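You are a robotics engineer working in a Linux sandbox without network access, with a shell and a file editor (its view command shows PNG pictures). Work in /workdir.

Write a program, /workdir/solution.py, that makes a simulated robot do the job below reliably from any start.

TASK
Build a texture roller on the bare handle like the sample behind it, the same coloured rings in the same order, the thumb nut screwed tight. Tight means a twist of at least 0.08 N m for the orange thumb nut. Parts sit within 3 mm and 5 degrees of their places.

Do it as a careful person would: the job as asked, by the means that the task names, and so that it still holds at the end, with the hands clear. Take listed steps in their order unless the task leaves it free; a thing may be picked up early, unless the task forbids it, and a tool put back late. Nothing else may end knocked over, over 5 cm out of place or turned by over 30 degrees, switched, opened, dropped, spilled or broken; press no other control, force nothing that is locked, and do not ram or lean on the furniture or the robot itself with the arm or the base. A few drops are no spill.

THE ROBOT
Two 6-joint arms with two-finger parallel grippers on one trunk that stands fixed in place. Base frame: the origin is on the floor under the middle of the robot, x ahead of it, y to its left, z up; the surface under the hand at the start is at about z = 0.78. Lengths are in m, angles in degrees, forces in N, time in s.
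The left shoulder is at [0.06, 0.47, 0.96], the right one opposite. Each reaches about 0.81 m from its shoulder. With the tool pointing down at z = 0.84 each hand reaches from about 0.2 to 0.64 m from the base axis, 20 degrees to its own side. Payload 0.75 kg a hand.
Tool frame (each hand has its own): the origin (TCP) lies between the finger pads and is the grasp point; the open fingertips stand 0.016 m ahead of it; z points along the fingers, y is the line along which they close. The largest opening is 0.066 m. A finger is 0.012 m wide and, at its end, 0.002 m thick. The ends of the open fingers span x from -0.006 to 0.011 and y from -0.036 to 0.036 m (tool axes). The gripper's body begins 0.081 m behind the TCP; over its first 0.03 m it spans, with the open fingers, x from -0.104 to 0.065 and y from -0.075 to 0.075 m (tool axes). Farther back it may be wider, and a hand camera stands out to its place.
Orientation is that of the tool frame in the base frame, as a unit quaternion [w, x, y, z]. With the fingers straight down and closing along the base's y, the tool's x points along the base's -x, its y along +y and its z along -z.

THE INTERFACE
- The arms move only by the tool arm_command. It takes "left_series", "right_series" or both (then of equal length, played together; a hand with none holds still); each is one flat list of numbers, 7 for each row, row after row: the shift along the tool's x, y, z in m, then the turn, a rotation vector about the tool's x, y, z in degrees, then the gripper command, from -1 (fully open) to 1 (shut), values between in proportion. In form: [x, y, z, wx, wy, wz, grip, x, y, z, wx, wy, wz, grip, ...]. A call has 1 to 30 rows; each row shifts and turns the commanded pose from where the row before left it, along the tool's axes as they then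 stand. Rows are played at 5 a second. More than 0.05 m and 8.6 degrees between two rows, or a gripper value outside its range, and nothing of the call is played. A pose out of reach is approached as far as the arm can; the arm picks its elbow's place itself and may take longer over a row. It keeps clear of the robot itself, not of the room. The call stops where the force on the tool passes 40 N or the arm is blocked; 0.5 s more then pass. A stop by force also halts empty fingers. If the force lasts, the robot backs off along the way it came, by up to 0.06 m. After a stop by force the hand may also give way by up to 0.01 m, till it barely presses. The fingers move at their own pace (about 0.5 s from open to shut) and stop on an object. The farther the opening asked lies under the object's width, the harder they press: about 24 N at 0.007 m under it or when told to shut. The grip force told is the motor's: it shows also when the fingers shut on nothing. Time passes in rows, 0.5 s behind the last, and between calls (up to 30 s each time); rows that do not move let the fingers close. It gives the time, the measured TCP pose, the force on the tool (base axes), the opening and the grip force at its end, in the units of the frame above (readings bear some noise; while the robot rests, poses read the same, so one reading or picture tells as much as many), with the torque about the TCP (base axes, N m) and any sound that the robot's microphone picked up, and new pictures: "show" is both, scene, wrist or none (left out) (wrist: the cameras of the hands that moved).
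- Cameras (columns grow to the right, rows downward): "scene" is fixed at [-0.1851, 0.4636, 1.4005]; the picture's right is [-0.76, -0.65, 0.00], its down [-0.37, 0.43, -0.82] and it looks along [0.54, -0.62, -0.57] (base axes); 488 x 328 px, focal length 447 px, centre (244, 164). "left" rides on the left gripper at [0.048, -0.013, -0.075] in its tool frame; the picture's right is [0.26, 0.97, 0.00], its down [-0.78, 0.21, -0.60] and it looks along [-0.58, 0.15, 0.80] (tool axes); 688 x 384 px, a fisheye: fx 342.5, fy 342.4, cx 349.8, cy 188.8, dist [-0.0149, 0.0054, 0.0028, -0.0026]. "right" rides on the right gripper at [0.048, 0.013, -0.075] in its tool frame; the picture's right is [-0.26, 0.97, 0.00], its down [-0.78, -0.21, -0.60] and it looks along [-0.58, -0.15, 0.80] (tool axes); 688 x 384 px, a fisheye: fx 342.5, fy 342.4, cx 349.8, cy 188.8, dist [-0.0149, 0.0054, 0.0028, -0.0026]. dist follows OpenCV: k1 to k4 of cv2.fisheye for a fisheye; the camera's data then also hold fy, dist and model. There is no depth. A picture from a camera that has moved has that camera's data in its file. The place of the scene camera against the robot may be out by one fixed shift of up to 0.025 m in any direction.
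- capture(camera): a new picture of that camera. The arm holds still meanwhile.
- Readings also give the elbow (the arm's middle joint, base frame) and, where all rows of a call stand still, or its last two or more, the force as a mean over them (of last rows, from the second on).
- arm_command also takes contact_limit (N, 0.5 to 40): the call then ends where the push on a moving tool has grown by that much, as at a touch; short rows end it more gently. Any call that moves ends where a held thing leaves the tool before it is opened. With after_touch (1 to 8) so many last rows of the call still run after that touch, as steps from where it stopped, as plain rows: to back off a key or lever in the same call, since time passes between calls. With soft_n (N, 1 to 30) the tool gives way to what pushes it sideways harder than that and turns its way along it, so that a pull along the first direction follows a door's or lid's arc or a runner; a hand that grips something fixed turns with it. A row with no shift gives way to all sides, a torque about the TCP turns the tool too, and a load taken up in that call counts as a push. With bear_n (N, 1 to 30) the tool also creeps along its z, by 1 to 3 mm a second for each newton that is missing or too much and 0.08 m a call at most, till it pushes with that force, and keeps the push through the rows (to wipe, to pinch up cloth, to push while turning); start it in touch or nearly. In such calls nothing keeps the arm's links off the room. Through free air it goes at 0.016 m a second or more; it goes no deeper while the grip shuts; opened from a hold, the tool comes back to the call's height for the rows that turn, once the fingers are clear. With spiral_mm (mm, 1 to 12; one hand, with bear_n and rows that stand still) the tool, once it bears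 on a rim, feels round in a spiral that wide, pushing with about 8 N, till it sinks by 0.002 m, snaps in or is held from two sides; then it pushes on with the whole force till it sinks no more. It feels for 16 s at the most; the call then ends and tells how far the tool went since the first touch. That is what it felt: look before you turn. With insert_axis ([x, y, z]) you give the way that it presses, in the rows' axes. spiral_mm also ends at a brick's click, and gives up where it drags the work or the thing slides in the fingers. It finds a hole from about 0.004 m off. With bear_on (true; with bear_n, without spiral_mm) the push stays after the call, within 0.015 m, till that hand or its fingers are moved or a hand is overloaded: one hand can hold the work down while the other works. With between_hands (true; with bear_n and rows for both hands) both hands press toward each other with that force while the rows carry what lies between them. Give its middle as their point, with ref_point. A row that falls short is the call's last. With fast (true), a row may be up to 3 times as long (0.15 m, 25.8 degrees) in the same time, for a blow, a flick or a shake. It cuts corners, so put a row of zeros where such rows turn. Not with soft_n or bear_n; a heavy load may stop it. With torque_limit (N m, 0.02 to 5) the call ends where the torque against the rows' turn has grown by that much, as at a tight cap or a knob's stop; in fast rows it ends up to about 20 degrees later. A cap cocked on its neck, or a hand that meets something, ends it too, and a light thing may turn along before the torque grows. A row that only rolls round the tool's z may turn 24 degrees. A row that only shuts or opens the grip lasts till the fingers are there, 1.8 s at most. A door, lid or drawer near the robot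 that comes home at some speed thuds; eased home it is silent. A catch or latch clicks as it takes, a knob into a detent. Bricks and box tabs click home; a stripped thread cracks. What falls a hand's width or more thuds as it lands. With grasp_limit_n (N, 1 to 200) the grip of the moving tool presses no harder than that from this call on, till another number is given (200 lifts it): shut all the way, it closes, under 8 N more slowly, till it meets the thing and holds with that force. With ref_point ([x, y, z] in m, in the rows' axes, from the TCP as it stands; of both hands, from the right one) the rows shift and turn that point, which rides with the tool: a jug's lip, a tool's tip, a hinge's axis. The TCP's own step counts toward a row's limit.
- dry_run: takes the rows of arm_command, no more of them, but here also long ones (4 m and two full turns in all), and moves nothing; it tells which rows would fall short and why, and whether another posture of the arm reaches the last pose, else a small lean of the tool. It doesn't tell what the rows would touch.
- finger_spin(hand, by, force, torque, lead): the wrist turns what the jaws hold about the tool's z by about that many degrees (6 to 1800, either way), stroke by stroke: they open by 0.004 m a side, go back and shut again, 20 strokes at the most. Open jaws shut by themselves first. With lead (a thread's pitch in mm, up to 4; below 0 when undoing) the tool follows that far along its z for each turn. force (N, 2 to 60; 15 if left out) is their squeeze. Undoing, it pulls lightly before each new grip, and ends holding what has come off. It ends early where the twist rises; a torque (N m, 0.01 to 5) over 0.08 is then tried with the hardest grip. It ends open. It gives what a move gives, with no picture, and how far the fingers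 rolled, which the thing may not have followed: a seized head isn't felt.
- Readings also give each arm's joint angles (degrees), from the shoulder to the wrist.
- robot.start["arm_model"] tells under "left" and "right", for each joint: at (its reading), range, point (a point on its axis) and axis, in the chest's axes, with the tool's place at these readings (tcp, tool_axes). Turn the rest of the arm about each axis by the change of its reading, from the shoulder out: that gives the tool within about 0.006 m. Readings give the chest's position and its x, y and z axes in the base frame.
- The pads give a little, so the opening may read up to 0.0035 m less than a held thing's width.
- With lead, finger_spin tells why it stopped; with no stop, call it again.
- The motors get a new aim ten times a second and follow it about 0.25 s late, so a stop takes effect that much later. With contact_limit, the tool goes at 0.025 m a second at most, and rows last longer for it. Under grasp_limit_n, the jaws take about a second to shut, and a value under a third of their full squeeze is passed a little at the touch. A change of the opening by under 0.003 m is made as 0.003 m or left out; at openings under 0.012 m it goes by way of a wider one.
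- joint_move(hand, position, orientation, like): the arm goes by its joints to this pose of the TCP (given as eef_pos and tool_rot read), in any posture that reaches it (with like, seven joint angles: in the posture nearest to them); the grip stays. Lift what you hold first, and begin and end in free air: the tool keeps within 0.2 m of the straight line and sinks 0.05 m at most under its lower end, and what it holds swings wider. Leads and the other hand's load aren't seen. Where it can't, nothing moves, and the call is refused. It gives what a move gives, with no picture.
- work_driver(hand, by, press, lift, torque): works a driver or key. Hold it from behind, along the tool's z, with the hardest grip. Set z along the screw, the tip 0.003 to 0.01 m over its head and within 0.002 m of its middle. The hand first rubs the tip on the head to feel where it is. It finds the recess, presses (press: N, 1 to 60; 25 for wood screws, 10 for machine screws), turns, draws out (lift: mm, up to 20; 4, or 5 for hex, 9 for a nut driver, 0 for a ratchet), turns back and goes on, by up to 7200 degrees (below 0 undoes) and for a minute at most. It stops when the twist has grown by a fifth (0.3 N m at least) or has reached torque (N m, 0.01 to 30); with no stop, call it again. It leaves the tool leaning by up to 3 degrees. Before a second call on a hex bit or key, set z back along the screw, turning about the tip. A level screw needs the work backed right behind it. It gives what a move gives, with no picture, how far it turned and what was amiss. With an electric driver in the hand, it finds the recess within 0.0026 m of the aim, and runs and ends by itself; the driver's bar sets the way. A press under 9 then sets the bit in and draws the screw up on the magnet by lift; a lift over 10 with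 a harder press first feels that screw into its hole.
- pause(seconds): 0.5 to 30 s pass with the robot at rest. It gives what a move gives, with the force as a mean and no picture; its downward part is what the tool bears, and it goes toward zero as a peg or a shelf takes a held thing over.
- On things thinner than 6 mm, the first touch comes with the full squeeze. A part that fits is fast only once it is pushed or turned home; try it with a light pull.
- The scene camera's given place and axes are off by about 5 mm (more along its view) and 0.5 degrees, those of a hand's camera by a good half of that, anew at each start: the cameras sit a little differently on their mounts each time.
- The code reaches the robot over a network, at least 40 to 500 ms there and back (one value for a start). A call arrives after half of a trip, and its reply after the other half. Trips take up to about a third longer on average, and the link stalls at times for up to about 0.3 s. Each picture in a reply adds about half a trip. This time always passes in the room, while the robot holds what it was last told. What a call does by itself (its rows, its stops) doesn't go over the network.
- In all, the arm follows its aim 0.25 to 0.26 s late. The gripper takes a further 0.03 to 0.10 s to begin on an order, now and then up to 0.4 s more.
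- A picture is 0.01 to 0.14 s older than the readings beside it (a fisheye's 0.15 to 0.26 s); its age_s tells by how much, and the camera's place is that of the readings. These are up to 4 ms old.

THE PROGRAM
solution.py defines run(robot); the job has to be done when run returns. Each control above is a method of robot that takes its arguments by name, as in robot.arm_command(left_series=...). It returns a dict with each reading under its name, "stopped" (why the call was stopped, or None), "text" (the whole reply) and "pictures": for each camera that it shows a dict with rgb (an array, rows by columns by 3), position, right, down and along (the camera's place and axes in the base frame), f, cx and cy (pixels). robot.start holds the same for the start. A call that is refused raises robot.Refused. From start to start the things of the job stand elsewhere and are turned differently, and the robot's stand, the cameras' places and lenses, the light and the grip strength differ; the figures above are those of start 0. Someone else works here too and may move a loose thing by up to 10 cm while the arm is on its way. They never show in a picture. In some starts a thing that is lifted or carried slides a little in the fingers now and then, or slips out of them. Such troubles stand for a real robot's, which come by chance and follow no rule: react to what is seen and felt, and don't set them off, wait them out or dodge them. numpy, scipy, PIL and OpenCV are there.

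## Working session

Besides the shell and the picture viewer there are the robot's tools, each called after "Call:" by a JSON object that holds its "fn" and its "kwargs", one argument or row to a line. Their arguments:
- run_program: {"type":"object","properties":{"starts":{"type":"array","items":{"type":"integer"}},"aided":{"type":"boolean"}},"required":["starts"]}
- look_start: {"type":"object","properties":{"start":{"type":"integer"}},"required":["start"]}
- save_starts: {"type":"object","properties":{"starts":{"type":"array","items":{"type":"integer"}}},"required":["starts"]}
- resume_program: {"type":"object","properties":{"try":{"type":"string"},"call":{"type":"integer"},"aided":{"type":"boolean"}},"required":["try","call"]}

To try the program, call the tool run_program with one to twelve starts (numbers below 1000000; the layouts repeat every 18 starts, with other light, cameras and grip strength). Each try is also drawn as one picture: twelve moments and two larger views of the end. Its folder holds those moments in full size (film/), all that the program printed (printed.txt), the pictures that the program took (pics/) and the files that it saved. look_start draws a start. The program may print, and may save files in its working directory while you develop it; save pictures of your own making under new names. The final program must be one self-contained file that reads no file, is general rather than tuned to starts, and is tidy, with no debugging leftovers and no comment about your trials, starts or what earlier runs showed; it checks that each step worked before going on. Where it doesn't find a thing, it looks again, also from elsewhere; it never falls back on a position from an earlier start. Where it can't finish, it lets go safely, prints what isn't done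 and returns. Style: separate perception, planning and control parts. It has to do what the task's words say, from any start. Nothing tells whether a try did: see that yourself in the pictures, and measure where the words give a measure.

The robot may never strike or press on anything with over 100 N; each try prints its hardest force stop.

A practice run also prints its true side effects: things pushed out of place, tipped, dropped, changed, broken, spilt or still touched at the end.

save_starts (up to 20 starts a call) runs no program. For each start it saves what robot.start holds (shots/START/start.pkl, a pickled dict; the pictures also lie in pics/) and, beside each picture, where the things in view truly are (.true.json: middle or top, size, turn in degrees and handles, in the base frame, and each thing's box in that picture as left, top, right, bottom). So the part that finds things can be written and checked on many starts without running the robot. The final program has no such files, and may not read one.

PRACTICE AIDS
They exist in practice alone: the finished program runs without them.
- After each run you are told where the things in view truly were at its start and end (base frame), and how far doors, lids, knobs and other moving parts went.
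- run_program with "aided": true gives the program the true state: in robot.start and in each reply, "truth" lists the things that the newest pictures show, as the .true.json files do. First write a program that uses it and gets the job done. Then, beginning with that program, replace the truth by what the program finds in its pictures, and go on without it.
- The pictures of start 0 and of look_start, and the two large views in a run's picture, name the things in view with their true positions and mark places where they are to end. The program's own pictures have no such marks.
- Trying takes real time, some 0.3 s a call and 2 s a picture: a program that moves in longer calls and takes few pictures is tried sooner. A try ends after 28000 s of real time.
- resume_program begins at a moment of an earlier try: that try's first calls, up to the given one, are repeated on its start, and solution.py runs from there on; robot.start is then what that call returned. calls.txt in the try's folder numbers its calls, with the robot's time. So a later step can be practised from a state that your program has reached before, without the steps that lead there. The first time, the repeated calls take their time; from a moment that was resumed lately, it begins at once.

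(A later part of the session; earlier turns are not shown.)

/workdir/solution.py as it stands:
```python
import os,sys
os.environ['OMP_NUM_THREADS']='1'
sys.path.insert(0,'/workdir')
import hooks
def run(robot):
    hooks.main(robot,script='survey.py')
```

Call:
{"fn": "run_program", "kwargs": {
  "starts": [5,20,22,24,25,26,27,28,31,32,33,35],
  "aided": true
}}

```text
start 5: the program ran to its end; ended at 38 s after 17 calls; force stops 0; side effects: none; picture: runs/019_start5/film.png
truly, at the start (base frame, m): square core middle [0.555, -0.304, 0.813], turned -44.0 degrees; blue texture ring middle [0.518, 0.253, 0.795], turned -90.0 degrees; yellow texture ring middle [0.596, 0.173, 0.795], turned -90.0 degrees; red texture ring middle [0.44, 0.253, 0.795], turned -90.0 degrees; green texture ring middle [0.44, 0.173, 0.795], turned -90.0 degrees; black texture ring middle [0.596, 0.253, 0.795], turned -90.0 degrees; white end disc middle [0.568, -0.207, 0.799], turned -90.0 degrees; steel washer middle [0.473, -0.143, 0.798], turned -90.0 degrees; orange thumb nut middle [0.424, -0.33, 0.787], turned -137.0 degrees; bare roller handle middle [0.468, -0.003, 0.84], turned -90.0 degrees; roller board middle [0.518, 0.025, 0.79], turned -90.0 degrees; sample roller middle [0.596, 0.001, 0.842], turned -90.0 degrees
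truly, at the end (base frame, m): square core middle [0.555, -0.304, 0.813], turned -44.0 degrees; blue texture ring middle [0.518, 0.253, 0.795], turned -90.0 degrees; yellow texture ring middle [0.596, 0.173, 0.795], turned -90.0 degrees; red texture ring middle [0.44, 0.253, 0.795], turned -90.0 degrees; green texture ring middle [0.44, 0.173, 0.795], turned -90.0 degrees; black texture ring middle [0.596, 0.253, 0.795], turned -90.0 degrees; white end disc middle [0.568, -0.207, 0.799], turned -90.0 degrees; steel washer middle [0.473, -0.143, 0.798], turned -90.0 degrees; orange thumb nut middle [0.424, -0.33, 0.787], turned -137.0 degrees; black marker middle [0.703, -0.248, 0.788], turned -137.0 degrees; bare roller handle middle [0.468, -0.003, 0.84], turned -90.0 degrees; roller board middle [0.518, 0.025, 0.79], turned -90.0 degrees; ochre paint tube cap middle [0.763, -0.19, 0.799], turned 118.0 degrees; white paper scrap middle [0.754, -0.146, 0.78], its own corners [[0.72, -0.141, 0.78], [0.728, -0.206, 0.78], [0.783, -0.13, 0.78], [0.783, -0.103, 0.78]], 100% lying open; sample roller middle [0.596, 0.001, 0.842], turned -90.0 degrees; purple texture ring middle [0.518, 0.173, 0.795], turned -90.0 degrees
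17 True board off [-1.  6.] [array([-1.89,  0.06,  0.23,  2.58,  2.92, -1.32]), array([-0.69,  0.92, -1.26,  4.3 , -0.63,  2.81])]
17 end cpu 6

start 20: the program ran to its end; ended at 32 s after 14 calls; force stops 0; side effects: none; picture: runs/019_start20/film.png
truly, at the start (base frame, m): square core middle [0.315, -0.041, 0.822], turned 31.0 degrees; blue texture ring middle [0.418, 0.203, 0.795], turned -90.0 degrees; yellow texture ring middle [0.496, 0.123, 0.795], turned -90.0 degrees; red texture ring middle [0.34, 0.203, 0.795], turned -90.0 degrees; green texture ring middle [0.34, 0.123, 0.795], turned -90.0 degrees; black texture ring middle [0.496, 0.203, 0.795], turned -90.0 degrees; white end disc middle [0.468, -0.257, 0.799], turned -90.0 degrees; steel washer middle [0.373, -0.193, 0.798], turned -90.0 degrees; orange thumb nut middle [0.393, -0.274, 0.796], turned -80.0 degrees; bare roller handle middle [0.368, -0.053, 0.84], turned -90.0 degrees; purple texture ring middle [0.418, 0.123, 0.795], turned -90.0 degrees; roller board middle [0.418, -0.025, 0.79], turned -90.0 degrees; sample roller middle [0.496, -0.049, 0.842], turned -90.0 degrees; black ink pad lid middle [0.643, -0.124, 0.794], turned -138.0 degrees; black marker middle [0.603, -0.298, 0.788], turned -137.0 degrees; black ink pad middle [0.643, -0.124, 0.787], turned -138.0 degrees
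truly, at the end (base frame, m): square core middle [0.315, -0.041, 0.822], turned 31.0 degrees; blue texture ring middle [0.418, 0.203, 0.795], turned -90.0 degrees; yellow texture ring middle [0.496, 0.123, 0.795], turned -90.0 degrees; red texture ring middle [0.34, 0.203, 0.795], turned -90.0 degrees; green texture ring middle [0.34, 0.123, 0.795], turned -90.0 degrees; black texture ring middle [0.496, 0.203, 0.795], turned -90.0 degrees; white end disc middle [0.468, -0.257, 0.799], turned -90.0 degrees; steel washer middle [0.373, -0.193, 0.798], turned -90.0 degrees; orange thumb nut middle [0.393, -0.274, 0.796], turned -80.0 degrees; black marker middle [0.603, -0.298, 0.788], turned -137.0 degrees; bare roller handle middle [0.368, -0.053, 0.84], turned -90.0 degrees; roller board middle [0.418, -0.025, 0.79], turned -90.0 degrees; ochre paint tube cap middle [0.663, -0.24, 0.799], turned 118.0 degrees; white paper scrap middle [0.654, -0.196, 0.78], its own corners [[0.62, -0.191, 0.78], [0.628, -0.256, 0.78], [0.683, -0.18, 0.78], [0.683, -0.153, 0.78]], 100% lying open; sample roller middle [0.496, -0.049, 0.842], turned -90.0 degrees; purple texture ring middle [0.418, 0.123, 0.795], turned -90.0 degrees
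14 True board off [ 6. -5.] core:? [array([-0.29,  0.11, -0.92,  1.6 , -1.66, -1.95]), array([ 1.38,  1.55, -0.97, -6.76, -1.43,  1.2 ])]
14 end cpu 7

start 22: the program ran to its end; ended at 30 s after 14 calls; force stops 0; side effects: none; picture: runs/019_start22/film.png
truly, at the start (base frame, m): square core middle [0.419, -0.22, 0.813], turned -89.0 degrees; blue texture ring middle [0.518, 0.303, 0.795], turned -90.0 degrees; yellow texture ring middle [0.596, 0.223, 0.795], turned -90.0 degrees; red texture ring middle [0.44, 0.303, 0.795], turned -90.0 degrees; green texture ring middle [0.44, 0.223, 0.795], turned -90.0 degrees; black texture ring middle [0.596, 0.303, 0.795], turned -90.0 degrees; white end disc middle [0.568, -0.157, 0.799], turned -90.0 degrees; steel washer middle [0.473, -0.093, 0.798], turned -90.0 degrees; orange thumb nut middle [0.485, -0.267, 0.787], turned -38.0 degrees; bare roller handle middle [0.468, 0.047, 0.84], turned -90.0 degrees; roller board middle [0.518, 0.075, 0.79], turned -90.0 degrees; purple texture ring middle [0.518, 0.223, 0.795], turned -90.0 degrees; sample roller middle [0.596, 0.051, 0.842], turned -90.0 degrees; black marker middle [0.703, -0.198, 0.788], turned -137.0 degrees
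truly, at the end (base frame, m): square core middle [0.419, -0.22, 0.813], turned -89.0 degrees; blue texture ring middle [0.518, 0.303, 0.795], turned -90.0 degrees; yellow texture ring middle [0.596, 0.223, 0.795], turned -90.0 degrees; red texture ring middle [0.44, 0.303, 0.795], turned -90.0 degrees; green texture ring middle [0.44, 0.223, 0.795], turned -90.0 degrees; black texture ring middle [0.596, 0.303, 0.795], turned -90.0 degrees; white end disc middle [0.568, -0.157, 0.799], turned -90.0 degrees; steel washer middle [0.473, -0.093, 0.798], turned -90.0 degrees; orange thumb nut middle [0.485, -0.267, 0.787], turned -38.0 degrees; black marker middle [0.703, -0.198, 0.788], turned -137.0 degrees; bare roller handle middle [0.468, 0.047, 0.84], turned -90.0 degrees; roller board middle [0.518, 0.075, 0.79], turned -90.0 degrees; ochre paint tube cap middle [0.763, -0.14, 0.799], turned 118.0 degrees; white paper scrap middle [0.754, -0.096, 0.78], its own corners [[0.72, -0.091, 0.78], [0.728, -0.156, 0.78], [0.783, -0.08, 0.78], [0.783, -0.053, 0.78]], 100% lying open; purple texture ring middle [0.518, 0.223, 0.795], turned -90.0 degrees; sample roller middle [0.596, 0.051, 0.842], turned -90.0 degrees
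14 True board off [8. 1.] [array([-0.23, -0.17, -0.23,  0.29, -1.55, -3.27]), array([-0.11,  0.11, -0.4 ,  0.17, -1.38,  1.2 ])]
14 end cpu 6

start 24: the program ran to its end; ended at 28 s after 14 calls; force stops 0; side effects: none; picture: runs/019_start24/film.png
truly, at the start (base frame, m): square core middle [0.342, -0.246, 0.822], turned -39.0 degrees; blue texture ring middle [0.368, 0.203, 0.795], turned -90.0 degrees; yellow texture ring middle [0.446, 0.123, 0.795], turned -90.0 degrees; red texture ring middle [0.29, 0.203, 0.795], turned -90.0 degrees; green texture ring middle [0.29, 0.123, 0.795], turned -90.0 degrees; black texture ring middle [0.446, 0.203, 0.795], turned -90.0 degrees; white end disc middle [0.418, -0.257, 0.799], turned -90.0 degrees; steel washer middle [0.323, -0.193, 0.798], turned -90.0 degrees; orange thumb nut middle [0.375, -0.324, 0.787], turned -23.0 degrees; sample roller middle [0.446, -0.049, 0.842], turned -90.0 degrees; purple texture ring middle [0.368, 0.123, 0.795], turned -90.0 degrees; bare roller handle middle [0.318, -0.053, 0.84], turned -90.0 degrees; roller board middle [0.368, -0.025, 0.79], turned -90.0 degrees; black marker middle [0.553, -0.298, 0.788], turned -137.0 degrees; ochre paint tube cap middle [0.613, -0.24, 0.799], turned 118.0 degrees; white paper scrap middle [0.604, -0.196, 0.78], its own corners [[0.57, -0.192, 0.78], [0.578, -0.256, 0.78], [0.633, -0.18, 0.78], [0.633, -0.153, 0.78]], 100% lying open
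truly, at the end (base frame, m): square core middle [0.342, -0.246, 0.822], turned -39.0 degrees; blue texture ring middle [0.368, 0.203, 0.795], turned -90.0 degrees; yellow texture ring middle [0.446, 0.123, 0.795], turned -90.0 degrees; red texture ring middle [0.29, 0.203, 0.795], turned -90.0 degrees; green texture ring middle [0.29, 0.123, 0.795], turned -90.0 degrees; black texture ring middle [0.446, 0.203, 0.795], turned -90.0 degrees; white end disc middle [0.418, -0.257, 0.799], turned -90.0 degrees; steel washer middle [0.323, -0.193, 0.798], turned -90.0 degrees; orange thumb nut middle [0.375, -0.324, 0.787], turned -23.0 degrees; black marker middle [0.553, -0.298, 0.788], turned -137.0 degrees; bare roller handle middle [0.318, -0.053, 0.84], turned -90.0 degrees; roller board middle [0.368, -0.025, 0.79], turned -90.0 degrees; ochre paint tube cap middle [0.613, -0.24, 0.799], turned 118.0 degrees; purple texture ring middle [0.368, 0.123, 0.795], turned -90.0 degrees; white paper scrap middle [0.604, -0.196, 0.78], its own corners [[0.57, -0.192, 0.78], [0.578, -0.256, 0.78], [0.633, -0.18, 0.78], [0.633, -0.153, 0.78]], 100% lying open; sample roller middle [0.446, -0.049, 0.842], turned -90.0 degrees
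14 True board off [ 7. -3.] [array([-1.15, -0.46, -0.57,  4.24, -0.52,  2.46]), array([ 0.8 ,  0.46,  0.17, -3.5 , -3.5 ,  4.18])]
14 end cpu 5

start 25: the program ran to its end; ended at 41 s after 17 calls; force stops 0; side effects: none; picture: runs/019_start25/film.png
truly, at the start (base frame, m): square core middle [0.363, -0.2, 0.822], turned 52.0 degrees; blue texture ring middle [0.468, 0.253, 0.795], turned -90.0 degrees; yellow texture ring middle [0.546, 0.173, 0.795], turned -90.0 degrees; red texture ring middle [0.39, 0.253, 0.795], turned -90.0 degrees; green texture ring middle [0.39, 0.173, 0.795], turned -90.0 degrees; black texture ring middle [0.546, 0.253, 0.795], turned -90.0 degrees; white end disc middle [0.518, -0.207, 0.799], turned -90.0 degrees; steel washer middle [0.423, -0.143, 0.798], turned -90.0 degrees; orange thumb nut middle [0.546, -0.275, 0.787], turned 27.0 degrees; purple texture ring middle [0.468, 0.173, 0.795], turned -90.0 degrees; bare roller handle middle [0.418, -0.003, 0.84], turned -90.0 degrees; roller board middle [0.468, 0.025, 0.79], turned -90.0 degrees; sample roller middle [0.546, 0.001, 0.842], turned -90.0 degrees
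truly, at the end (base frame, m): square core middle [0.363, -0.2, 0.822], turned 52.0 degrees; blue texture ring middle [0.468, 0.253, 0.795], turned -90.0 degrees; yellow texture ring middle [0.546, 0.173, 0.795], turned -90.0 degrees; red texture ring middle [0.39, 0.253, 0.795], turned -90.0 degrees; green texture ring middle [0.39, 0.173, 0.795], turned -90.0 degrees; black texture ring middle [0.546, 0.253, 0.795], turned -90.0 degrees; white end disc middle [0.518, -0.207, 0.799], turned -90.0 degrees; steel washer middle [0.423, -0.143, 0.798], turned -90.0 degrees; orange thumb nut middle [0.546, -0.275, 0.787], turned 27.0 degrees; black marker middle [0.653, -0.248, 0.788], turned -137.0 degrees; bare roller handle middle [0.418, -0.003, 0.84], turned -90.0 degrees; roller board middle [0.468, 0.025, 0.79], turned -90.0 degrees; ochre paint tube cap middle [0.713, -0.19, 0.799], turned 118.0 degrees; purple texture ring middle [0.468, 0.173, 0.795], turned -90.0 degrees; white paper scrap middle [0.704, -0.146, 0.78], its own corners [[0.67, -0.141, 0.78], [0.678, -0.206, 0.78], [0.733, -0.13, 0.78], [0.733, -0.103, 0.78]], 100% lying open; sample roller middle [0.546, 0.001, 0.842], turned -90.0 degrees
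17 True board off [3. 6.] [array([-0.  ,  0.06, -0.23, -2.64,  1.78,  2.23]), array([ 0.11,  0.97, -0.97,  0.74, -1.26, -1.49])]
17 end cpu 8

start 26: the program ran to its end; ended at 32 s after 14 calls; force stops 0; side effects: none; picture: runs/019_start26/film.png
truly, at the start (base frame, m): square core middle [0.267, 0.035, 0.822], turned -105.0 degrees; blue texture ring middle [0.368, 0.303, 0.795], turned -90.0 degrees; yellow texture ring middle [0.446, 0.223, 0.795], turned -90.0 degrees; red texture ring middle [0.29, 0.303, 0.795], turned -90.0 degrees; green texture ring middle [0.29, 0.223, 0.795], turned -90.0 degrees; black texture ring middle [0.446, 0.303, 0.795], turned -90.0 degrees; white end disc middle [0.418, -0.157, 0.799], turned -90.0 degrees; steel washer middle [0.323, -0.093, 0.798], turned -90.0 degrees; orange thumb nut middle [0.341, -0.175, 0.796], turned 47.0 degrees; sample roller middle [0.446, 0.051, 0.842], turned -90.0 degrees; purple texture ring middle [0.368, 0.223, 0.795], turned -90.0 degrees; roller board middle [0.368, 0.075, 0.79], turned -90.0 degrees; bare roller handle middle [0.318, 0.047, 0.84], turned -90.0 degrees; sponge middle [0.64, 0.285, 0.796]; black ink pad lid middle [0.593, -0.024, 0.794], turned -138.0 degrees; black ink pad middle [0.593, -0.024, 0.787], turned -138.0 degrees
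truly, at the end (base frame, m): square core middle [0.267, 0.035, 0.822], turned -105.0 degrees; blue texture ring middle [0.368, 0.303, 0.795], turned -90.0 degrees; yellow texture ring middle [0.446, 0.223, 0.795], turned -90.0 degrees; red texture ring middle [0.29, 0.303, 0.795], turned -90.0 degrees; green texture ring middle [0.29, 0.223, 0.795], turned -90.0 degrees; black texture ring middle [0.446, 0.303, 0.795], turned -90.0 degrees; white end disc middle [0.418, -0.157, 0.799], turned -90.0 degrees; steel washer middle [0.323, -0.093, 0.798], turned -90.0 degrees; orange thumb nut middle [0.341, -0.175, 0.796], turned 47.0 degrees; purple texture ring middle [0.368, 0.223, 0.795], turned -90.0 degrees; black marker middle [0.553, -0.198, 0.788], turned -137.0 degrees; bare roller handle middle [0.318, 0.047, 0.84], turned -90.0 degrees; roller board middle [0.368, 0.075, 0.79], turned -90.0 degrees; ochre paint tube cap middle [0.613, -0.14, 0.799], turned 118.0 degrees; white paper scrap middle [0.604, -0.096, 0.78], its own corners [[0.57, -0.091, 0.78], [0.578, -0.156, 0.78], [0.633, -0.08, 0.78], [0.633, -0.053, 0.78]], 100% lying open; sample roller middle [0.446, 0.051, 0.842], turned -90.0 degrees
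14 True board off [ 9. -2.] core:? [array([-0.52, -0.29, -0.52,  1.03, -0.74, -1.32]), array([-0.  ,  0.57, -0.34, -1.66, -1.89,  2.41])]
14 end cpu 6

start 27: the program ran to its end; ended at 28 s after 14 calls; force stops 0; side effects: none; picture: runs/019_start27/film.png
truly, at the start (base frame, m): square core middle [0.288, -0.23, 0.822], turned 126.0 degrees; blue texture ring middle [0.368, 0.253, 0.795], turned -90.0 degrees; yellow texture ring middle [0.446, 0.173, 0.795], turned -90.0 degrees; red texture ring middle [0.29, 0.253, 0.795], turned -90.0 degrees; green texture ring middle [0.29, 0.173, 0.795], turned -90.0 degrees; black texture ring middle [0.446, 0.253, 0.795], turned -90.0 degrees; white end disc middle [0.418, -0.207, 0.799], turned -90.0 degrees; steel washer middle [0.323, -0.143, 0.798], turned -90.0 degrees; orange thumb nut middle [0.421, -0.305, 0.787], turned 102.0 degrees; sample roller middle [0.446, 0.001, 0.842], turned -90.0 degrees; purple texture ring middle [0.368, 0.173, 0.795], turned -90.0 degrees; bare roller handle middle [0.318, -0.003, 0.84], turned -90.0 degrees; roller board middle [0.368, 0.025, 0.79], turned -90.0 degrees; black ink pad lid middle [0.593, -0.074, 0.794], turned -138.0 degrees; black ink pad middle [0.593, -0.074, 0.787], turned -138.0 degrees; sponge middle [0.64, 0.235, 0.796]
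truly, at the end (base frame, m): square core middle [0.288, -0.23, 0.822], turned 126.0 degrees; blue texture ring middle [0.368, 0.253, 0.795], turned -90.0 degrees; yellow texture ring middle [0.446, 0.173, 0.795], turned -90.0 degrees; red texture ring middle [0.29, 0.253, 0.795], turned -90.0 degrees; green texture ring middle [0.29, 0.173, 0.795], turned -90.0 degrees; black texture ring middle [0.446, 0.253, 0.795], turned -90.0 degrees; white end disc middle [0.418, -0.207, 0.799], turned -90.0 degrees; steel washer middle [0.323, -0.143, 0.798], turned -90.0 degrees; orange thumb nut middle [0.421, -0.305, 0.787], turned 102.0 degrees; black marker middle [0.553, -0.248, 0.788], turned -137.0 degrees; purple texture ring middle [0.368, 0.173, 0.795], turned -90.0 degrees; bare roller handle middle [0.318, -0.003, 0.84], turned -90.0 degrees; roller board middle [0.368, 0.025, 0.79], turned -90.0 degrees; ochre paint tube cap middle [0.613, -0.19, 0.799], turned 118.0 degrees; white paper scrap middle [0.604, -0.146, 0.78], its own corners [[0.57, -0.141, 0.78], [0.578, -0.206, 0.78], [0.633, -0.13, 0.78], [0.633, -0.103, 0.78]], 100% lying open; sample roller middle [0.446, 0.001, 0.842], turned -90.0 degrees
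14 True board off [-3.  1.] [array([ 0.23,  0.17, -0.17, -1.15,  1.15,  2.41]), array([ 0.29,  0.17,  0.4 , -0.63, -0.69, -0.06])]
14 end cpu 5

start 28: the program ran to its end; ended at 39 s after 17 calls; force stops 0; side effects: none; picture: runs/019_start28/film.png
truly, at the start (base frame, m): square core middle [0.386, -0.005, 0.822], turned -65.0 degrees; blue texture ring middle [0.368, 0.203, 0.795], turned -90.0 degrees; yellow texture ring middle [0.446, 0.123, 0.795], turned -90.0 degrees; red texture ring middle [0.29, 0.203, 0.795], turned -90.0 degrees; green texture ring middle [0.29, 0.123, 0.795], turned -90.0 degrees; black texture ring middle [0.446, 0.203, 0.795], turned -90.0 degrees; white end disc middle [0.418, -0.257, 0.799], turned -90.0 degrees; steel washer middle [0.323, -0.193, 0.798], turned -90.0 degrees; orange thumb nut middle [0.341, -0.338, 0.787], turned -159.0 degrees; bare roller handle middle [0.318, -0.053, 0.84], turned -90.0 degrees; purple texture ring middle [0.368, 0.123, 0.795], turned -90.0 degrees; sample roller middle [0.446, -0.049, 0.842], turned -90.0 degrees; roller board middle [0.368, -0.025, 0.79], turned -90.0 degrees; black marker middle [0.553, -0.298, 0.788], turned -137.0 degrees; ochre paint tube cap middle [0.613, -0.24, 0.799], turned 118.0 degrees; white paper scrap middle [0.604, -0.196, 0.78], its own corners [[0.57, -0.191, 0.78], [0.578, -0.256, 0.78], [0.633, -0.18, 0.78], [0.633, -0.153, 0.78]], 100% lying open
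truly, at the end (base frame, m): square core middle [0.386, -0.005, 0.822], turned -65.0 degrees; blue texture ring middle [0.368, 0.203, 0.795], turned -90.0 degrees; yellow texture ring middle [0.446, 0.123, 0.795], turned -90.0 degrees; red texture ring middle [0.29, 0.203, 0.795], turned -90.0 degrees; green texture ring middle [0.29, 0.123, 0.795], turned -90.0 degrees; black texture ring middle [0.446, 0.203, 0.795], turned -90.0 degrees; white end disc middle [0.418, -0.257, 0.799], turned -90.0 degrees; steel washer middle [0.323, -0.193, 0.798], turned -90.0 degrees; orange thumb nut middle [0.341, -0.338, 0.787], turned -159.0 degrees; black marker middle [0.553, -0.298, 0.788], turned -137.0 degrees; bare roller handle middle [0.318, -0.053, 0.84], turned -90.0 degrees; purple texture ring middle [0.368, 0.123, 0.795], turned -90.0 degrees; roller board middle [0.368, -0.025, 0.79], turned -90.0 degrees; ochre paint tube cap middle [0.613, -0.24, 0.799], turned 118.0 degrees; white paper scrap middle [0.604, -0.196, 0.78], its own corners [[0.57, -0.191, 0.78], [0.578, -0.256, 0.78], [0.633, -0.18, 0.78], [0.633, -0.153, 0.78]], 100% lying open; sample roller middle [0.446, -0.049, 0.842], turned -90.0 degrees
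17 True board off [-2.  0.] [array([ 0.74, -0.34,  0.17, -1.83, -0.4 , -1.66]), array([-0.92,  0.11,  0.86,  2.46, -0.52, -2.06])]
17 end cpu 6

start 31: the program ran to its end; ended at 48 s after 22 calls; force stops 0; side effects: none; picture: runs/019_start31/film.png
truly, at the start (base frame, m): square core middle [0.353, -0.067, 0.822], turned 92.0 degrees; blue texture ring middle [0.468, 0.303, 0.795], turned -90.0 degrees; yellow texture ring middle [0.546, 0.223, 0.795], turned -90.0 degrees; red texture ring middle [0.39, 0.303, 0.795], turned -90.0 degrees; green texture ring middle [0.39, 0.223, 0.795], turned -90.0 degrees; black texture ring middle [0.546, 0.303, 0.795], turned -90.0 degrees; white end disc middle [0.518, -0.157, 0.799], turned -90.0 degrees; steel washer middle [0.423, -0.093, 0.798], turned -90.0 degrees; orange thumb nut middle [0.527, -0.227, 0.787], turned 23.0 degrees; bare roller handle middle [0.418, 0.047, 0.84], turned -90.0 degrees; roller board middle [0.468, 0.075, 0.79], turned -90.0 degrees; purple texture ring middle [0.468, 0.223, 0.795], turned -90.0 degrees; sample roller middle [0.546, 0.051, 0.842], turned -90.0 degrees; black marker middle [0.653, -0.198, 0.788], turned -137.0 degrees; black ink pad lid middle [0.693, -0.024, 0.794], turned -138.0 degrees; white paper scrap middle [0.704, -0.096, 0.78], its own corners [[0.67, -0.091, 0.78], [0.678, -0.156, 0.78], [0.733, -0.08, 0.78], [0.733, -0.053, 0.78]], 100% lying open
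truly, at the end (base frame, m): square core middle [0.353, -0.067, 0.822], turned 92.0 degrees; blue texture ring middle [0.468, 0.303, 0.795], turned -90.0 degrees; yellow texture ring middle [0.546, 0.223, 0.795], turned -90.0 degrees; red texture ring middle [0.39, 0.303, 0.795], turned -90.0 degrees; green texture ring middle [0.39, 0.223, 0.795], turned -90.0 degrees; black texture ring middle [0.546, 0.303, 0.795], turned -90.0 degrees; white end disc middle [0.518, -0.157, 0.799], turned -90.0 degrees; steel washer middle [0.423, -0.093, 0.798], turned -90.0 degrees; orange thumb nut middle [0.527, -0.227, 0.787], turned 23.0 degrees; black marker middle [0.653, -0.198, 0.788], turned -137.0 degrees; bare roller handle middle [0.418, 0.047, 0.84], turned -90.0 degrees; purple texture ring middle [0.468, 0.223, 0.795], turned -90.0 degrees; roller board middle [0.468, 0.075, 0.79], turned -90.0 degrees; ochre paint tube cap middle [0.713, -0.14, 0.799], turned 118.0 degrees; white paper scrap middle [0.704, -0.096, 0.78], its own corners [[0.67, -0.091, 0.78], [0.678, -0.156, 0.78], [0.733, -0.08, 0.78], [0.733, -0.053, 0.78]], 100% lying open; sample roller middle [0.546, 0.051, 0.842], turned -90.0 degrees
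22 True board off [ 5. -4.] [array([-0.34, -0.17, -0.06,  1.89, -1.78, -4.35]), array([ 1.49,  0.74, -0.92, -6.25,  0.46, -1.6 ])]
22 end cpu 7

start 32: the program ran to its end; ended at 34 s after 18 calls; force stops 0; side effects: none; picture: runs/019_start32/film.png
truly, at the start (base frame, m): square core middle [0.524, 0.003, 0.822], turned -127.0 degrees; blue texture ring middle [0.518, 0.253, 0.795], turned -90.0 degrees; yellow texture ring middle [0.596, 0.173, 0.795], turned -90.0 degrees; red texture ring middle [0.44, 0.253, 0.795], turned -90.0 degrees; green texture ring middle [0.44, 0.173, 0.795], turned -90.0 degrees; black texture ring middle [0.596, 0.253, 0.795], turned -90.0 degrees; white end disc middle [0.568, -0.207, 0.799], turned -90.0 degrees; steel washer middle [0.473, -0.143, 0.798], turned -90.0 degrees; orange thumb nut middle [0.484, -0.244, 0.796], turned -126.0 degrees; bare roller handle middle [0.468, -0.003, 0.84], turned -90.0 degrees; purple texture ring middle [0.518, 0.173, 0.795], turned -90.0 degrees; roller board middle [0.518, 0.025, 0.79], turned -90.0 degrees; sample roller middle [0.596, 0.001, 0.842], turned -90.0 degrees; black marker middle [0.703, -0.248, 0.788], turned -137.0 degrees
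truly, at the end (base frame, m): square core middle [0.524, 0.003, 0.822], turned -127.0 degrees; blue texture ring middle [0.518, 0.253, 0.795], turned -90.0 degrees; yellow texture ring middle [0.596, 0.173, 0.795], turned -90.0 degrees; red texture ring middle [0.44, 0.253, 0.795], turned -90.0 degrees; green texture ring middle [0.44, 0.173, 0.795], turned -90.0 degrees; black texture ring middle [0.596, 0.253, 0.795], turned -90.0 degrees; white end disc middle [0.568, -0.207, 0.799], turned -90.0 degrees; steel washer middle [0.473, -0.143, 0.798], turned -90.0 degrees; orange thumb nut middle [0.484, -0.244, 0.796], turned -126.0 degrees; black marker middle [0.703, -0.248, 0.788], turned -137.0 degrees; bare roller handle middle [0.468, -0.003, 0.84], turned -90.0 degrees; roller board middle [0.518, 0.025, 0.79], turned -90.0 degrees; ochre paint tube cap middle [0.763, -0.19, 0.799], turned 118.0 degrees; white paper scrap middle [0.754, -0.146, 0.78], its own corners [[0.72, -0.141, 0.78], [0.728, -0.206, 0.78], [0.783, -0.13, 0.78], [0.783, -0.103, 0.78]], 100% lying open; sample roller middle [0.596, 0.001, 0.842], turned -90.0 degrees; black ink pad lid middle [0.743, -0.074, 0.794], turned -138.0 degrees
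18 True board off [6. 1.] [array([-1.38, -0.11, -0.06,  3.67, -1.26,  2.12]), array([-1.03,  0.57, -1.09,  3.84, -1.43, -0.69])]
18 end cpu 7

start 33: the program ran to its end; ended at 29 s after 14 calls; force stops 0; side effects: none; picture: runs/019_start33/film.png
truly, at the start (base frame, m): square core middle [0.552, -0.083, 0.822], turned 142.0 degrees; blue texture ring middle [0.468, 0.303, 0.795], turned -90.0 degrees; yellow texture ring middle [0.546, 0.223, 0.795], turned -90.0 degrees; red texture ring middle [0.39, 0.303, 0.795], turned -90.0 degrees; green texture ring middle [0.39, 0.223, 0.795], turned -90.0 degrees; black texture ring middle [0.546, 0.303, 0.795], turned -90.0 degrees; white end disc middle [0.518, -0.157, 0.799], turned -90.0 degrees; steel washer middle [0.423, -0.093, 0.798], turned -90.0 degrees; orange thumb nut middle [0.423, -0.157, 0.796], turned -90.0 degrees; bare roller handle middle [0.418, 0.047, 0.84], turned -90.0 degrees; roller board middle [0.468, 0.075, 0.79], turned -90.0 degrees; purple texture ring middle [0.468, 0.223, 0.795], turned -90.0 degrees; sample roller middle [0.546, 0.051, 0.842], turned -90.0 degrees; black marker middle [0.653, -0.198, 0.788], turned -137.0 degrees; black ink pad lid middle [0.693, -0.024, 0.794], turned -138.0 degrees; black ink pad middle [0.693, -0.024, 0.787], turned -138.0 degrees
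truly, at the end (base frame, m): square core middle [0.552, -0.083, 0.822], turned 142.0 degrees; blue texture ring middle [0.468, 0.303, 0.795], turned -90.0 degrees; yellow texture ring middle [0.546, 0.223, 0.795], turned -90.0 degrees; red texture ring middle [0.39, 0.303, 0.795], turned -90.0 degrees; green texture ring middle [0.39, 0.223, 0.795], turned -90.0 degrees; black texture ring middle [0.546, 0.303, 0.795], turned -90.0 degrees; white end disc middle [0.518, -0.157, 0.799], turned -90.0 degrees; steel washer middle [0.423, -0.093, 0.798], turned -90.0 degrees; orange thumb nut middle [0.423, -0.157, 0.796], turned -90.0 degrees; black marker middle [0.653, -0.198, 0.788], turned -137.0 degrees; bare roller handle middle [0.418, 0.047, 0.84], turned -90.0 degrees; purple texture ring middle [0.468, 0.223, 0.795], turned -90.0 degrees; roller board middle [0.468, 0.075, 0.79], turned -90.0 degrees; ochre paint tube cap middle [0.713, -0.14, 0.799], turned 118.0 degrees; white paper scrap middle [0.704, -0.096, 0.78], its own corners [[0.67, -0.091, 0.78], [0.678, -0.156, 0.78], [0.733, -0.08, 0.78], [0.733, -0.053, 0.78]], 100% lying open; sample roller middle [0.546, 0.051, 0.842], turned -90.0 degrees
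14 True board off [ 5. -0.] [array([-0.17, -0.  , -0.34, -0.46, -0.4 , -2.12]), array([ 0.46,  0.06, -0.17, -1.78, -1.26,  3.04])]
14 end cpu 4

start 35: the program ran to its end; ended at 47 s after 22 calls; force stops 0; side effects: none; picture: runs/019_start35/film.png
truly, at the start (base frame, m): square core middle [0.487, -0.005, 0.822], turned -91.0 degrees; blue texture ring middle [0.468, 0.203, 0.795], turned -90.0 degrees; yellow texture ring middle [0.546, 0.123, 0.795], turned -90.0 degrees; red texture ring middle [0.39, 0.203, 0.795], turned -90.0 degrees; green texture ring middle [0.39, 0.123, 0.795], turned -90.0 degrees; black texture ring middle [0.546, 0.203, 0.795], turned -90.0 degrees; white end disc middle [0.518, -0.257, 0.799], turned -90.0 degrees; steel washer middle [0.423, -0.193, 0.798], turned -90.0 degrees; orange thumb nut middle [0.496, -0.345, 0.787], turned -7.0 degrees; bare roller handle middle [0.418, -0.053, 0.84], turned -90.0 degrees; purple texture ring middle [0.468, 0.123, 0.795], turned -90.0 degrees; roller board middle [0.468, -0.025, 0.79], turned -90.0 degrees; sample roller middle [0.546, -0.049, 0.842], turned -90.0 degrees
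truly, at the end (base frame, m): square core middle [0.487, -0.005, 0.822], turned -91.0 degrees; blue texture ring middle [0.468, 0.203, 0.795], turned -90.0 degrees; yellow texture ring middle [0.546, 0.123, 0.795], turned -90.0 degrees; red texture ring middle [0.39, 0.203, 0.795], turned -90.0 degrees; green texture ring middle [0.39, 0.123, 0.795], turned -90.0 degrees; black texture ring middle [0.546, 0.203, 0.795], turned -90.0 degrees; white end disc middle [0.518, -0.257, 0.799], turned -90.0 degrees; steel washer middle [0.423, -0.193, 0.798], turned -90.0 degrees; orange thumb nut middle [0.496, -0.345, 0.787], turned -7.0 degrees; black marker middle [0.653, -0.298, 0.788], turned -137.0 degrees; bare roller handle middle [0.418, -0.053, 0.84], turned -90.0 degrees; roller board middle [0.468, -0.025, 0.79], turned -90.0 degrees; ochre paint tube cap middle [0.713, -0.24, 0.799], turned 118.0 degrees; white paper scrap middle [0.704, -0.196, 0.78], its own corners [[0.67, -0.191, 0.78], [0.678, -0.256, 0.78], [0.733, -0.18, 0.78], [0.733, -0.153, 0.78]], 100% lying open; sample roller middle [0.546, -0.049, 0.842], turned -90.0 degrees; black ink pad lid middle [0.693, -0.124, 0.794], turned -138.0 degrees
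22 True board off [7. 1.] [array([-0.4 ,  0.4 , -0.06, -0.97, -0.74,  1.09]), array([ 0.29,  0.97, -0.74, -1.6 , -2.64,  0.69])]
22 end cpu 10
```

```bash
cd /workdir && ls && wc -l src/*.py && cat build.py && cat hooks.py
```

```text
__pycache__
an1.py
an10.py
an2.py
an3.py
an4.py
an5.py
an6.py
an7.py
an8.py
an9.py
build.py
cols.pkl
crop.py
dev.py
ed.py
exlib.py
fing.py
hooks.py
kin.py
lg
mont.py
pics
plot.py
poses0.pkl
poses1.pkl
poses2.pkl
probe.py
rig.py
runs
shots
solution.py
src
src_old
start0
survey.py
t1.py
t10.py
t11.py
t12.py
t13.py
t14.py
t15.py
t16.py
t17.py
t2.py
t3.py
t4.py
t5.py
t6.py
t7.py
t8.py
t9.py
v
vis0.py
zoom.py
  171 src/1_geometry.py
  266 src/2_shapes.py
  496 src/3_perception.py
  300 src/4_finding.py
  242 src/5_planning.py
  109 src/6_control.py
  351 src/7_job.py
 1935 total
import glob,sys
if sys.argv[1]=='final':
    open('/workdir/solution.py','w').write(''.join(open(f).read() for f in sorted(glob.glob('/workdir/src/[1-9]_*.py'))))
else:
    open('/workdir/solution.py','w').write("import os,sys\nos.environ['OMP_NUM_THREADS']='1'\nsys.path.insert(0,'/workdir')\nimport hooks\ndef run(robot):\n    hooks.main(robot%s)\n"%''.join(','+a for a in sys.argv[2:]))
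import dev,builtins,os,io,traceback,functools
from dev import *
cv2.setNumThreads(1)
class Pk(pickle.Pickler):
    def persistent_id(s,o):
        if isinstance(o,Proxy): return ('robot',)
        if isinstance(o,Kind): return ('kind',[n for n,k in KINDS.items() if k is o][0])
        if isinstance(o,Shape):
            for n,k in KINDS.items():
                for i,sh in enumerate(k.shapes):
                    if sh is o: return ('shape',n,i)
            n=len(o.prisms);return ('fix','handle' if o.height>.1 and o.width>.1 else 'sample0' if n==4 else {1:'label',8:'sample'}.get(n,'board'))
class Upk(pickle.Unpickler):
    def persistent_load(s,p):
        if p[0]=='robot': return S.robot
        if p[0]=='kind': return KINDS[p[1]]
        if p[0]=='shape': return KINDS[p[1]].shapes[p[2]]
        return dict(label=label_shape,sample0=lambda:sample_shape([]),sample=lambda:sample_shape(ORDER),handle=handle_shape,board=board_shape)[p[1]]()
def dump(o,f): Pk(open(f,'wb')).dump(o)
def load(f):
    o=Upk(open(f,'rb')).load();E=o[0] if isinstance(o,tuple) else o.eyes
    for n,p in E.parts.items(): p.pedestals=Part(Scene(),n).pedestals
    return o
class S: robot=None;log=None;depth=0;n=0;t=0;truth={};nv=0;job=None;view=None;t0=time.process_time();last=None
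def log(*a): builtins.print('%4d %5.0f %s'%(S.n,S.t,'  '*S.depth),*a,file=S.log,flush=True)
def say(*a): log('PRINT',*a);builtins.print(S.n,*a)
class Proxy:
    def __init__(s,r): s.r=r;s.start=r.start;s.Refused=r.Refused
    def took(s,r):
        S.n+=1;S.t=r.get('time_s',S.t)
        if 'time_s' in r: S.last=r
        for t in r.get('truth') or []: S.truth[t['name']]=dict(t,n=S.n)
        if r.get('stopped'): log('STOP',r['stopped'])
        for l in r['text'].split('\n'):
            if 'sound' in l.lower() or 'heard' in l.lower() or 'short' in l.lower(): log('TEXT',l[:200])
        return r
    def arm_command(s,**k): return s.took(s.r.arm_command(**k))
    def capture(s,**k): return s.took(s.r.capture(**k))
    def pause(s,**k): return s.took(s.r.pause(**k))
def tr(name):
    t=S.truth.get(TN.get(name,name));b=S.truth.get('roller board')
    if not t or not b: return ''
    return 'TRUE%s %s z%s yaw%s tilt%s'%('' if t['n']==S.n else '(old)',((np.array(t['centre'])-b['centre'])[:2]*1000).round(),((np.array(t['foot_top_z'])-.789)*1000).round(),t['yaw'],t['tilt'])
def est(p):
    if not p.known: return p.name+' unknown'
    E=S.job.eyes;T=p.within(E.board);H=p.within(E.handle)
    s='%s[%s] %s z%.1f yaw%.0f tilt%.1f'%(p.name,p.parent.hand if p.held else p.parent.name,(transform(T,p.shape.middle)[:2]*1000).round(1),T[2,3]*1000,heading(T)/DEG,np.arccos(T[2,2])/DEG)
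    if np.hypot(*H[:2,3])<.02: s+=' axle%s'%(H[:2,3]*1000).round(1)
    if p.held: s+=' inhand%s'%(p.relative[:3,3]*1000).round(1)
    return s
def fmt(a):
    if isinstance(a,Part): return a.name
    if isinstance(a,Arm): return a.hand
    if isinstance(a,np.ndarray) and a.shape==(4,4): return '%s yaw%.0f lean%.0f'%((a[:3,3]*1000).round(),wrap(heading(a)+np.pi*(a[2,2]<0))/DEG,lean(a)/DEG)
    if isinstance(a,(str,bool,int,float,list)) or a is None: return str(a)
    return ''
def shot(tag,view=None):
    view=view or S.view;cv2.imwrite('o%04d_%s.jpg'%(S.n,tag),overlay(view,scale=1.5),[1,80])
def hook(cls,name,after=None,before=None,quiet=False):
    f=getattr(cls,name);static=isinstance(cls.__dict__[name],staticmethod)
    @functools.wraps(f)
    def g(*a,**k):
        if not quiet: log(name,*map(fmt,a[0 if static else 1:]))
        if before: before(*a,**k)
        S.depth+=1;n=S.n
        try:
            r=f(*a,**k)
            if after: S.n0=n;after(r,*a,**k)
            return r
        finally: S.depth-=1
    setattr(cls,name,staticmethod(g) if static else g)
def install():
    dev.print=say
    def keep(j,part): dump(j,'job_%s_%d.pkl'%(part.name,S.n))
    for n in 'survey find_fixture calibrate read_sample search confirm pick take deliver set_aside set_down thread_on withdraw travel'.split(): hook(Job,n)
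    hook(Job,'mount',before=keep,after=lambda r,j,p:log('MOUNTED',est(p),tr(p.name),'cpu %.0f'%(time.process_time()-S.t0)));hook(Job,'tighten',before=keep)
    def viewed(r,E,hand,reply=None): S.view=r;dump((E,hand,r.picture.rgb.astype(np.uint8),r.picture.focal,r.picture.centre,r.picture.bend,S.truth),'view_%04d_%s.pkl'%(S.n,hand))
    hook(Eyes,'view',quiet=True,after=viewed)
    def watched(r,E,hand,part):
        log('watch',r,est(part),'b%.2f'%(E.belief(S.view,part) if part.known else 0),'fix%.2f'%S.view.agreement([E.board,E.label,E.sample,E.handle]),tr(part.name));shot(part.name)
    hook(Eyes,'watch',quiet=True,after=watched)
    hook(Eyes,'find',quiet=True,after=lambda r,E,v,p:(log('find',r,est(p),tr(p.name)),shot('find')))
    for n in ('find_fixture','recognise_fixture'): hook(Eyes,n,quiet=True,after=lambda r,E,v,n=n:(log(n,r,v.camera.parent.hand,(E.board.pose[:3,3]*1000).round() if E.board.known else '',v.camera.parent.error/DEG),shot('fix'+v.camera.parent.hand,v)))
    hook(Eyes,'take_stock',quiet=True,after=lambda r,E,v:(log('stock',*[n for n,p in E.parts.items() if p.known],'fix%.2f'%v.agreement([E.board,E.label,E.sample,E.handle])),shot('stock',v)))
    hook(Eyes,'read_rings',quiet=True,after=lambda r,*a:log('rings',r))
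    hook(Handling,'hold',quiet=True,after=lambda r,H,near=None:log('hold %.1f'%r.cost,r.hand,fmt(H.part.pose@r.grip),'->',(lambda p:'%.1f %s %s tool %s'%(p.cost,p.base.name,fmt(p.place),fmt(p.base.pose@p.place@r.grip)))(H.placement(r.hand,r.grip))))
    def settled(r,A,goal,point=FINGERTIP,**k): log('settled %d'%(S.n-S.n0),((transform(A.tool.pose,point)-transform(goal,point))*1000).round(1),'lag',((A.command-A.tool.read_pose)[:3,3]*1000).round(1),'q',(A.tool.joints/DEG).round())
    def pre(A,goal,point=FINGERTIP,**k): S.goal=goal,point;S.trace=[]
    hook(Arm,'settle',quiet=True,after=lambda *a,**k:(settled(*a,**k),setattr(S,'goal',None)),before=pre)
    def played(r,A,*a):
        if S.goal:
            goal,point=S.goal;builtins.print(S.n,A.hand,((transform(A.tool.pose,point)-transform(goal,point))*1000).round(1),'lag',((A.command-A.tool.read_pose)[:3,3]*1000).round(1),'F',S.last[A.hand+'_force'],file=S.steps,flush=True)
    S.goal=None;S.steps=open('steps.txt','w');hook(Arm,'play',quiet=True,after=played)
    hook(Arm,'shut',quiet=True,after=lambda r,A:log('shut %.1f'%(A.tool.opening*1000)))
    hook(Arm,'roll',quiet=True,after=lambda r,A,*a,**k:log('rolled to %.0f twist %.2f'%(A.rolled/DEG,A.tool.twist)))
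    hook(Arm,'turn_about',quiet=True,after=lambda r,A,*a,**k:log('turned to %.0f twist %.2f w %.1f'%(A.rolled/DEG,A.tool.twist,A.tool.opening*1000)))
def load_view(f):
    E,hand,rgb,focal,centre,bend,S.truth=load(f)
    v=View(E.scene,E.cameras[hand],Picture(dict(rgb=rgb,f=focal[0],fy=focal[1],cx=centre[0],cy=centre[1],dist=bend[:-1][::-1])));v.hide_fingers(E.tools[hand].opening)
    class J: eyes=E
    S.job=J;S.view=v;E.view=lambda h,reply=None:v
    return E,hand,v
def main(robot,state=None,script=None):
    S.log=open('log.txt','w');S.robot=Proxy(robot);install()
    for t in robot.start.get('truth') or []: S.truth[t['name']]=dict(t,n=0)
    try:
        if state:
            S.n=int(state.split('_')[-1][:-4]);S.job=j=load(state)
        else: S.job=j=Job(S.robot)
        if script: exec(compile(open('/workdir/'+script).read(),script,'exec'),dict(globals(),j=j))
        elif state:
            names=['core',*j.order,'disc','washer','nut']
            for n in names:
                if not j.is_home(j.eyes.parts[n]): j.mount(j.eyes.parts[n])
            j.tighten(j.eyes.parts['nut']);j.withdraw()
        else: j.run()
    except Exception:
        say(traceback.format_exc())
    say('end cpu %.0f'%(time.process_time()-S.t0))
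```

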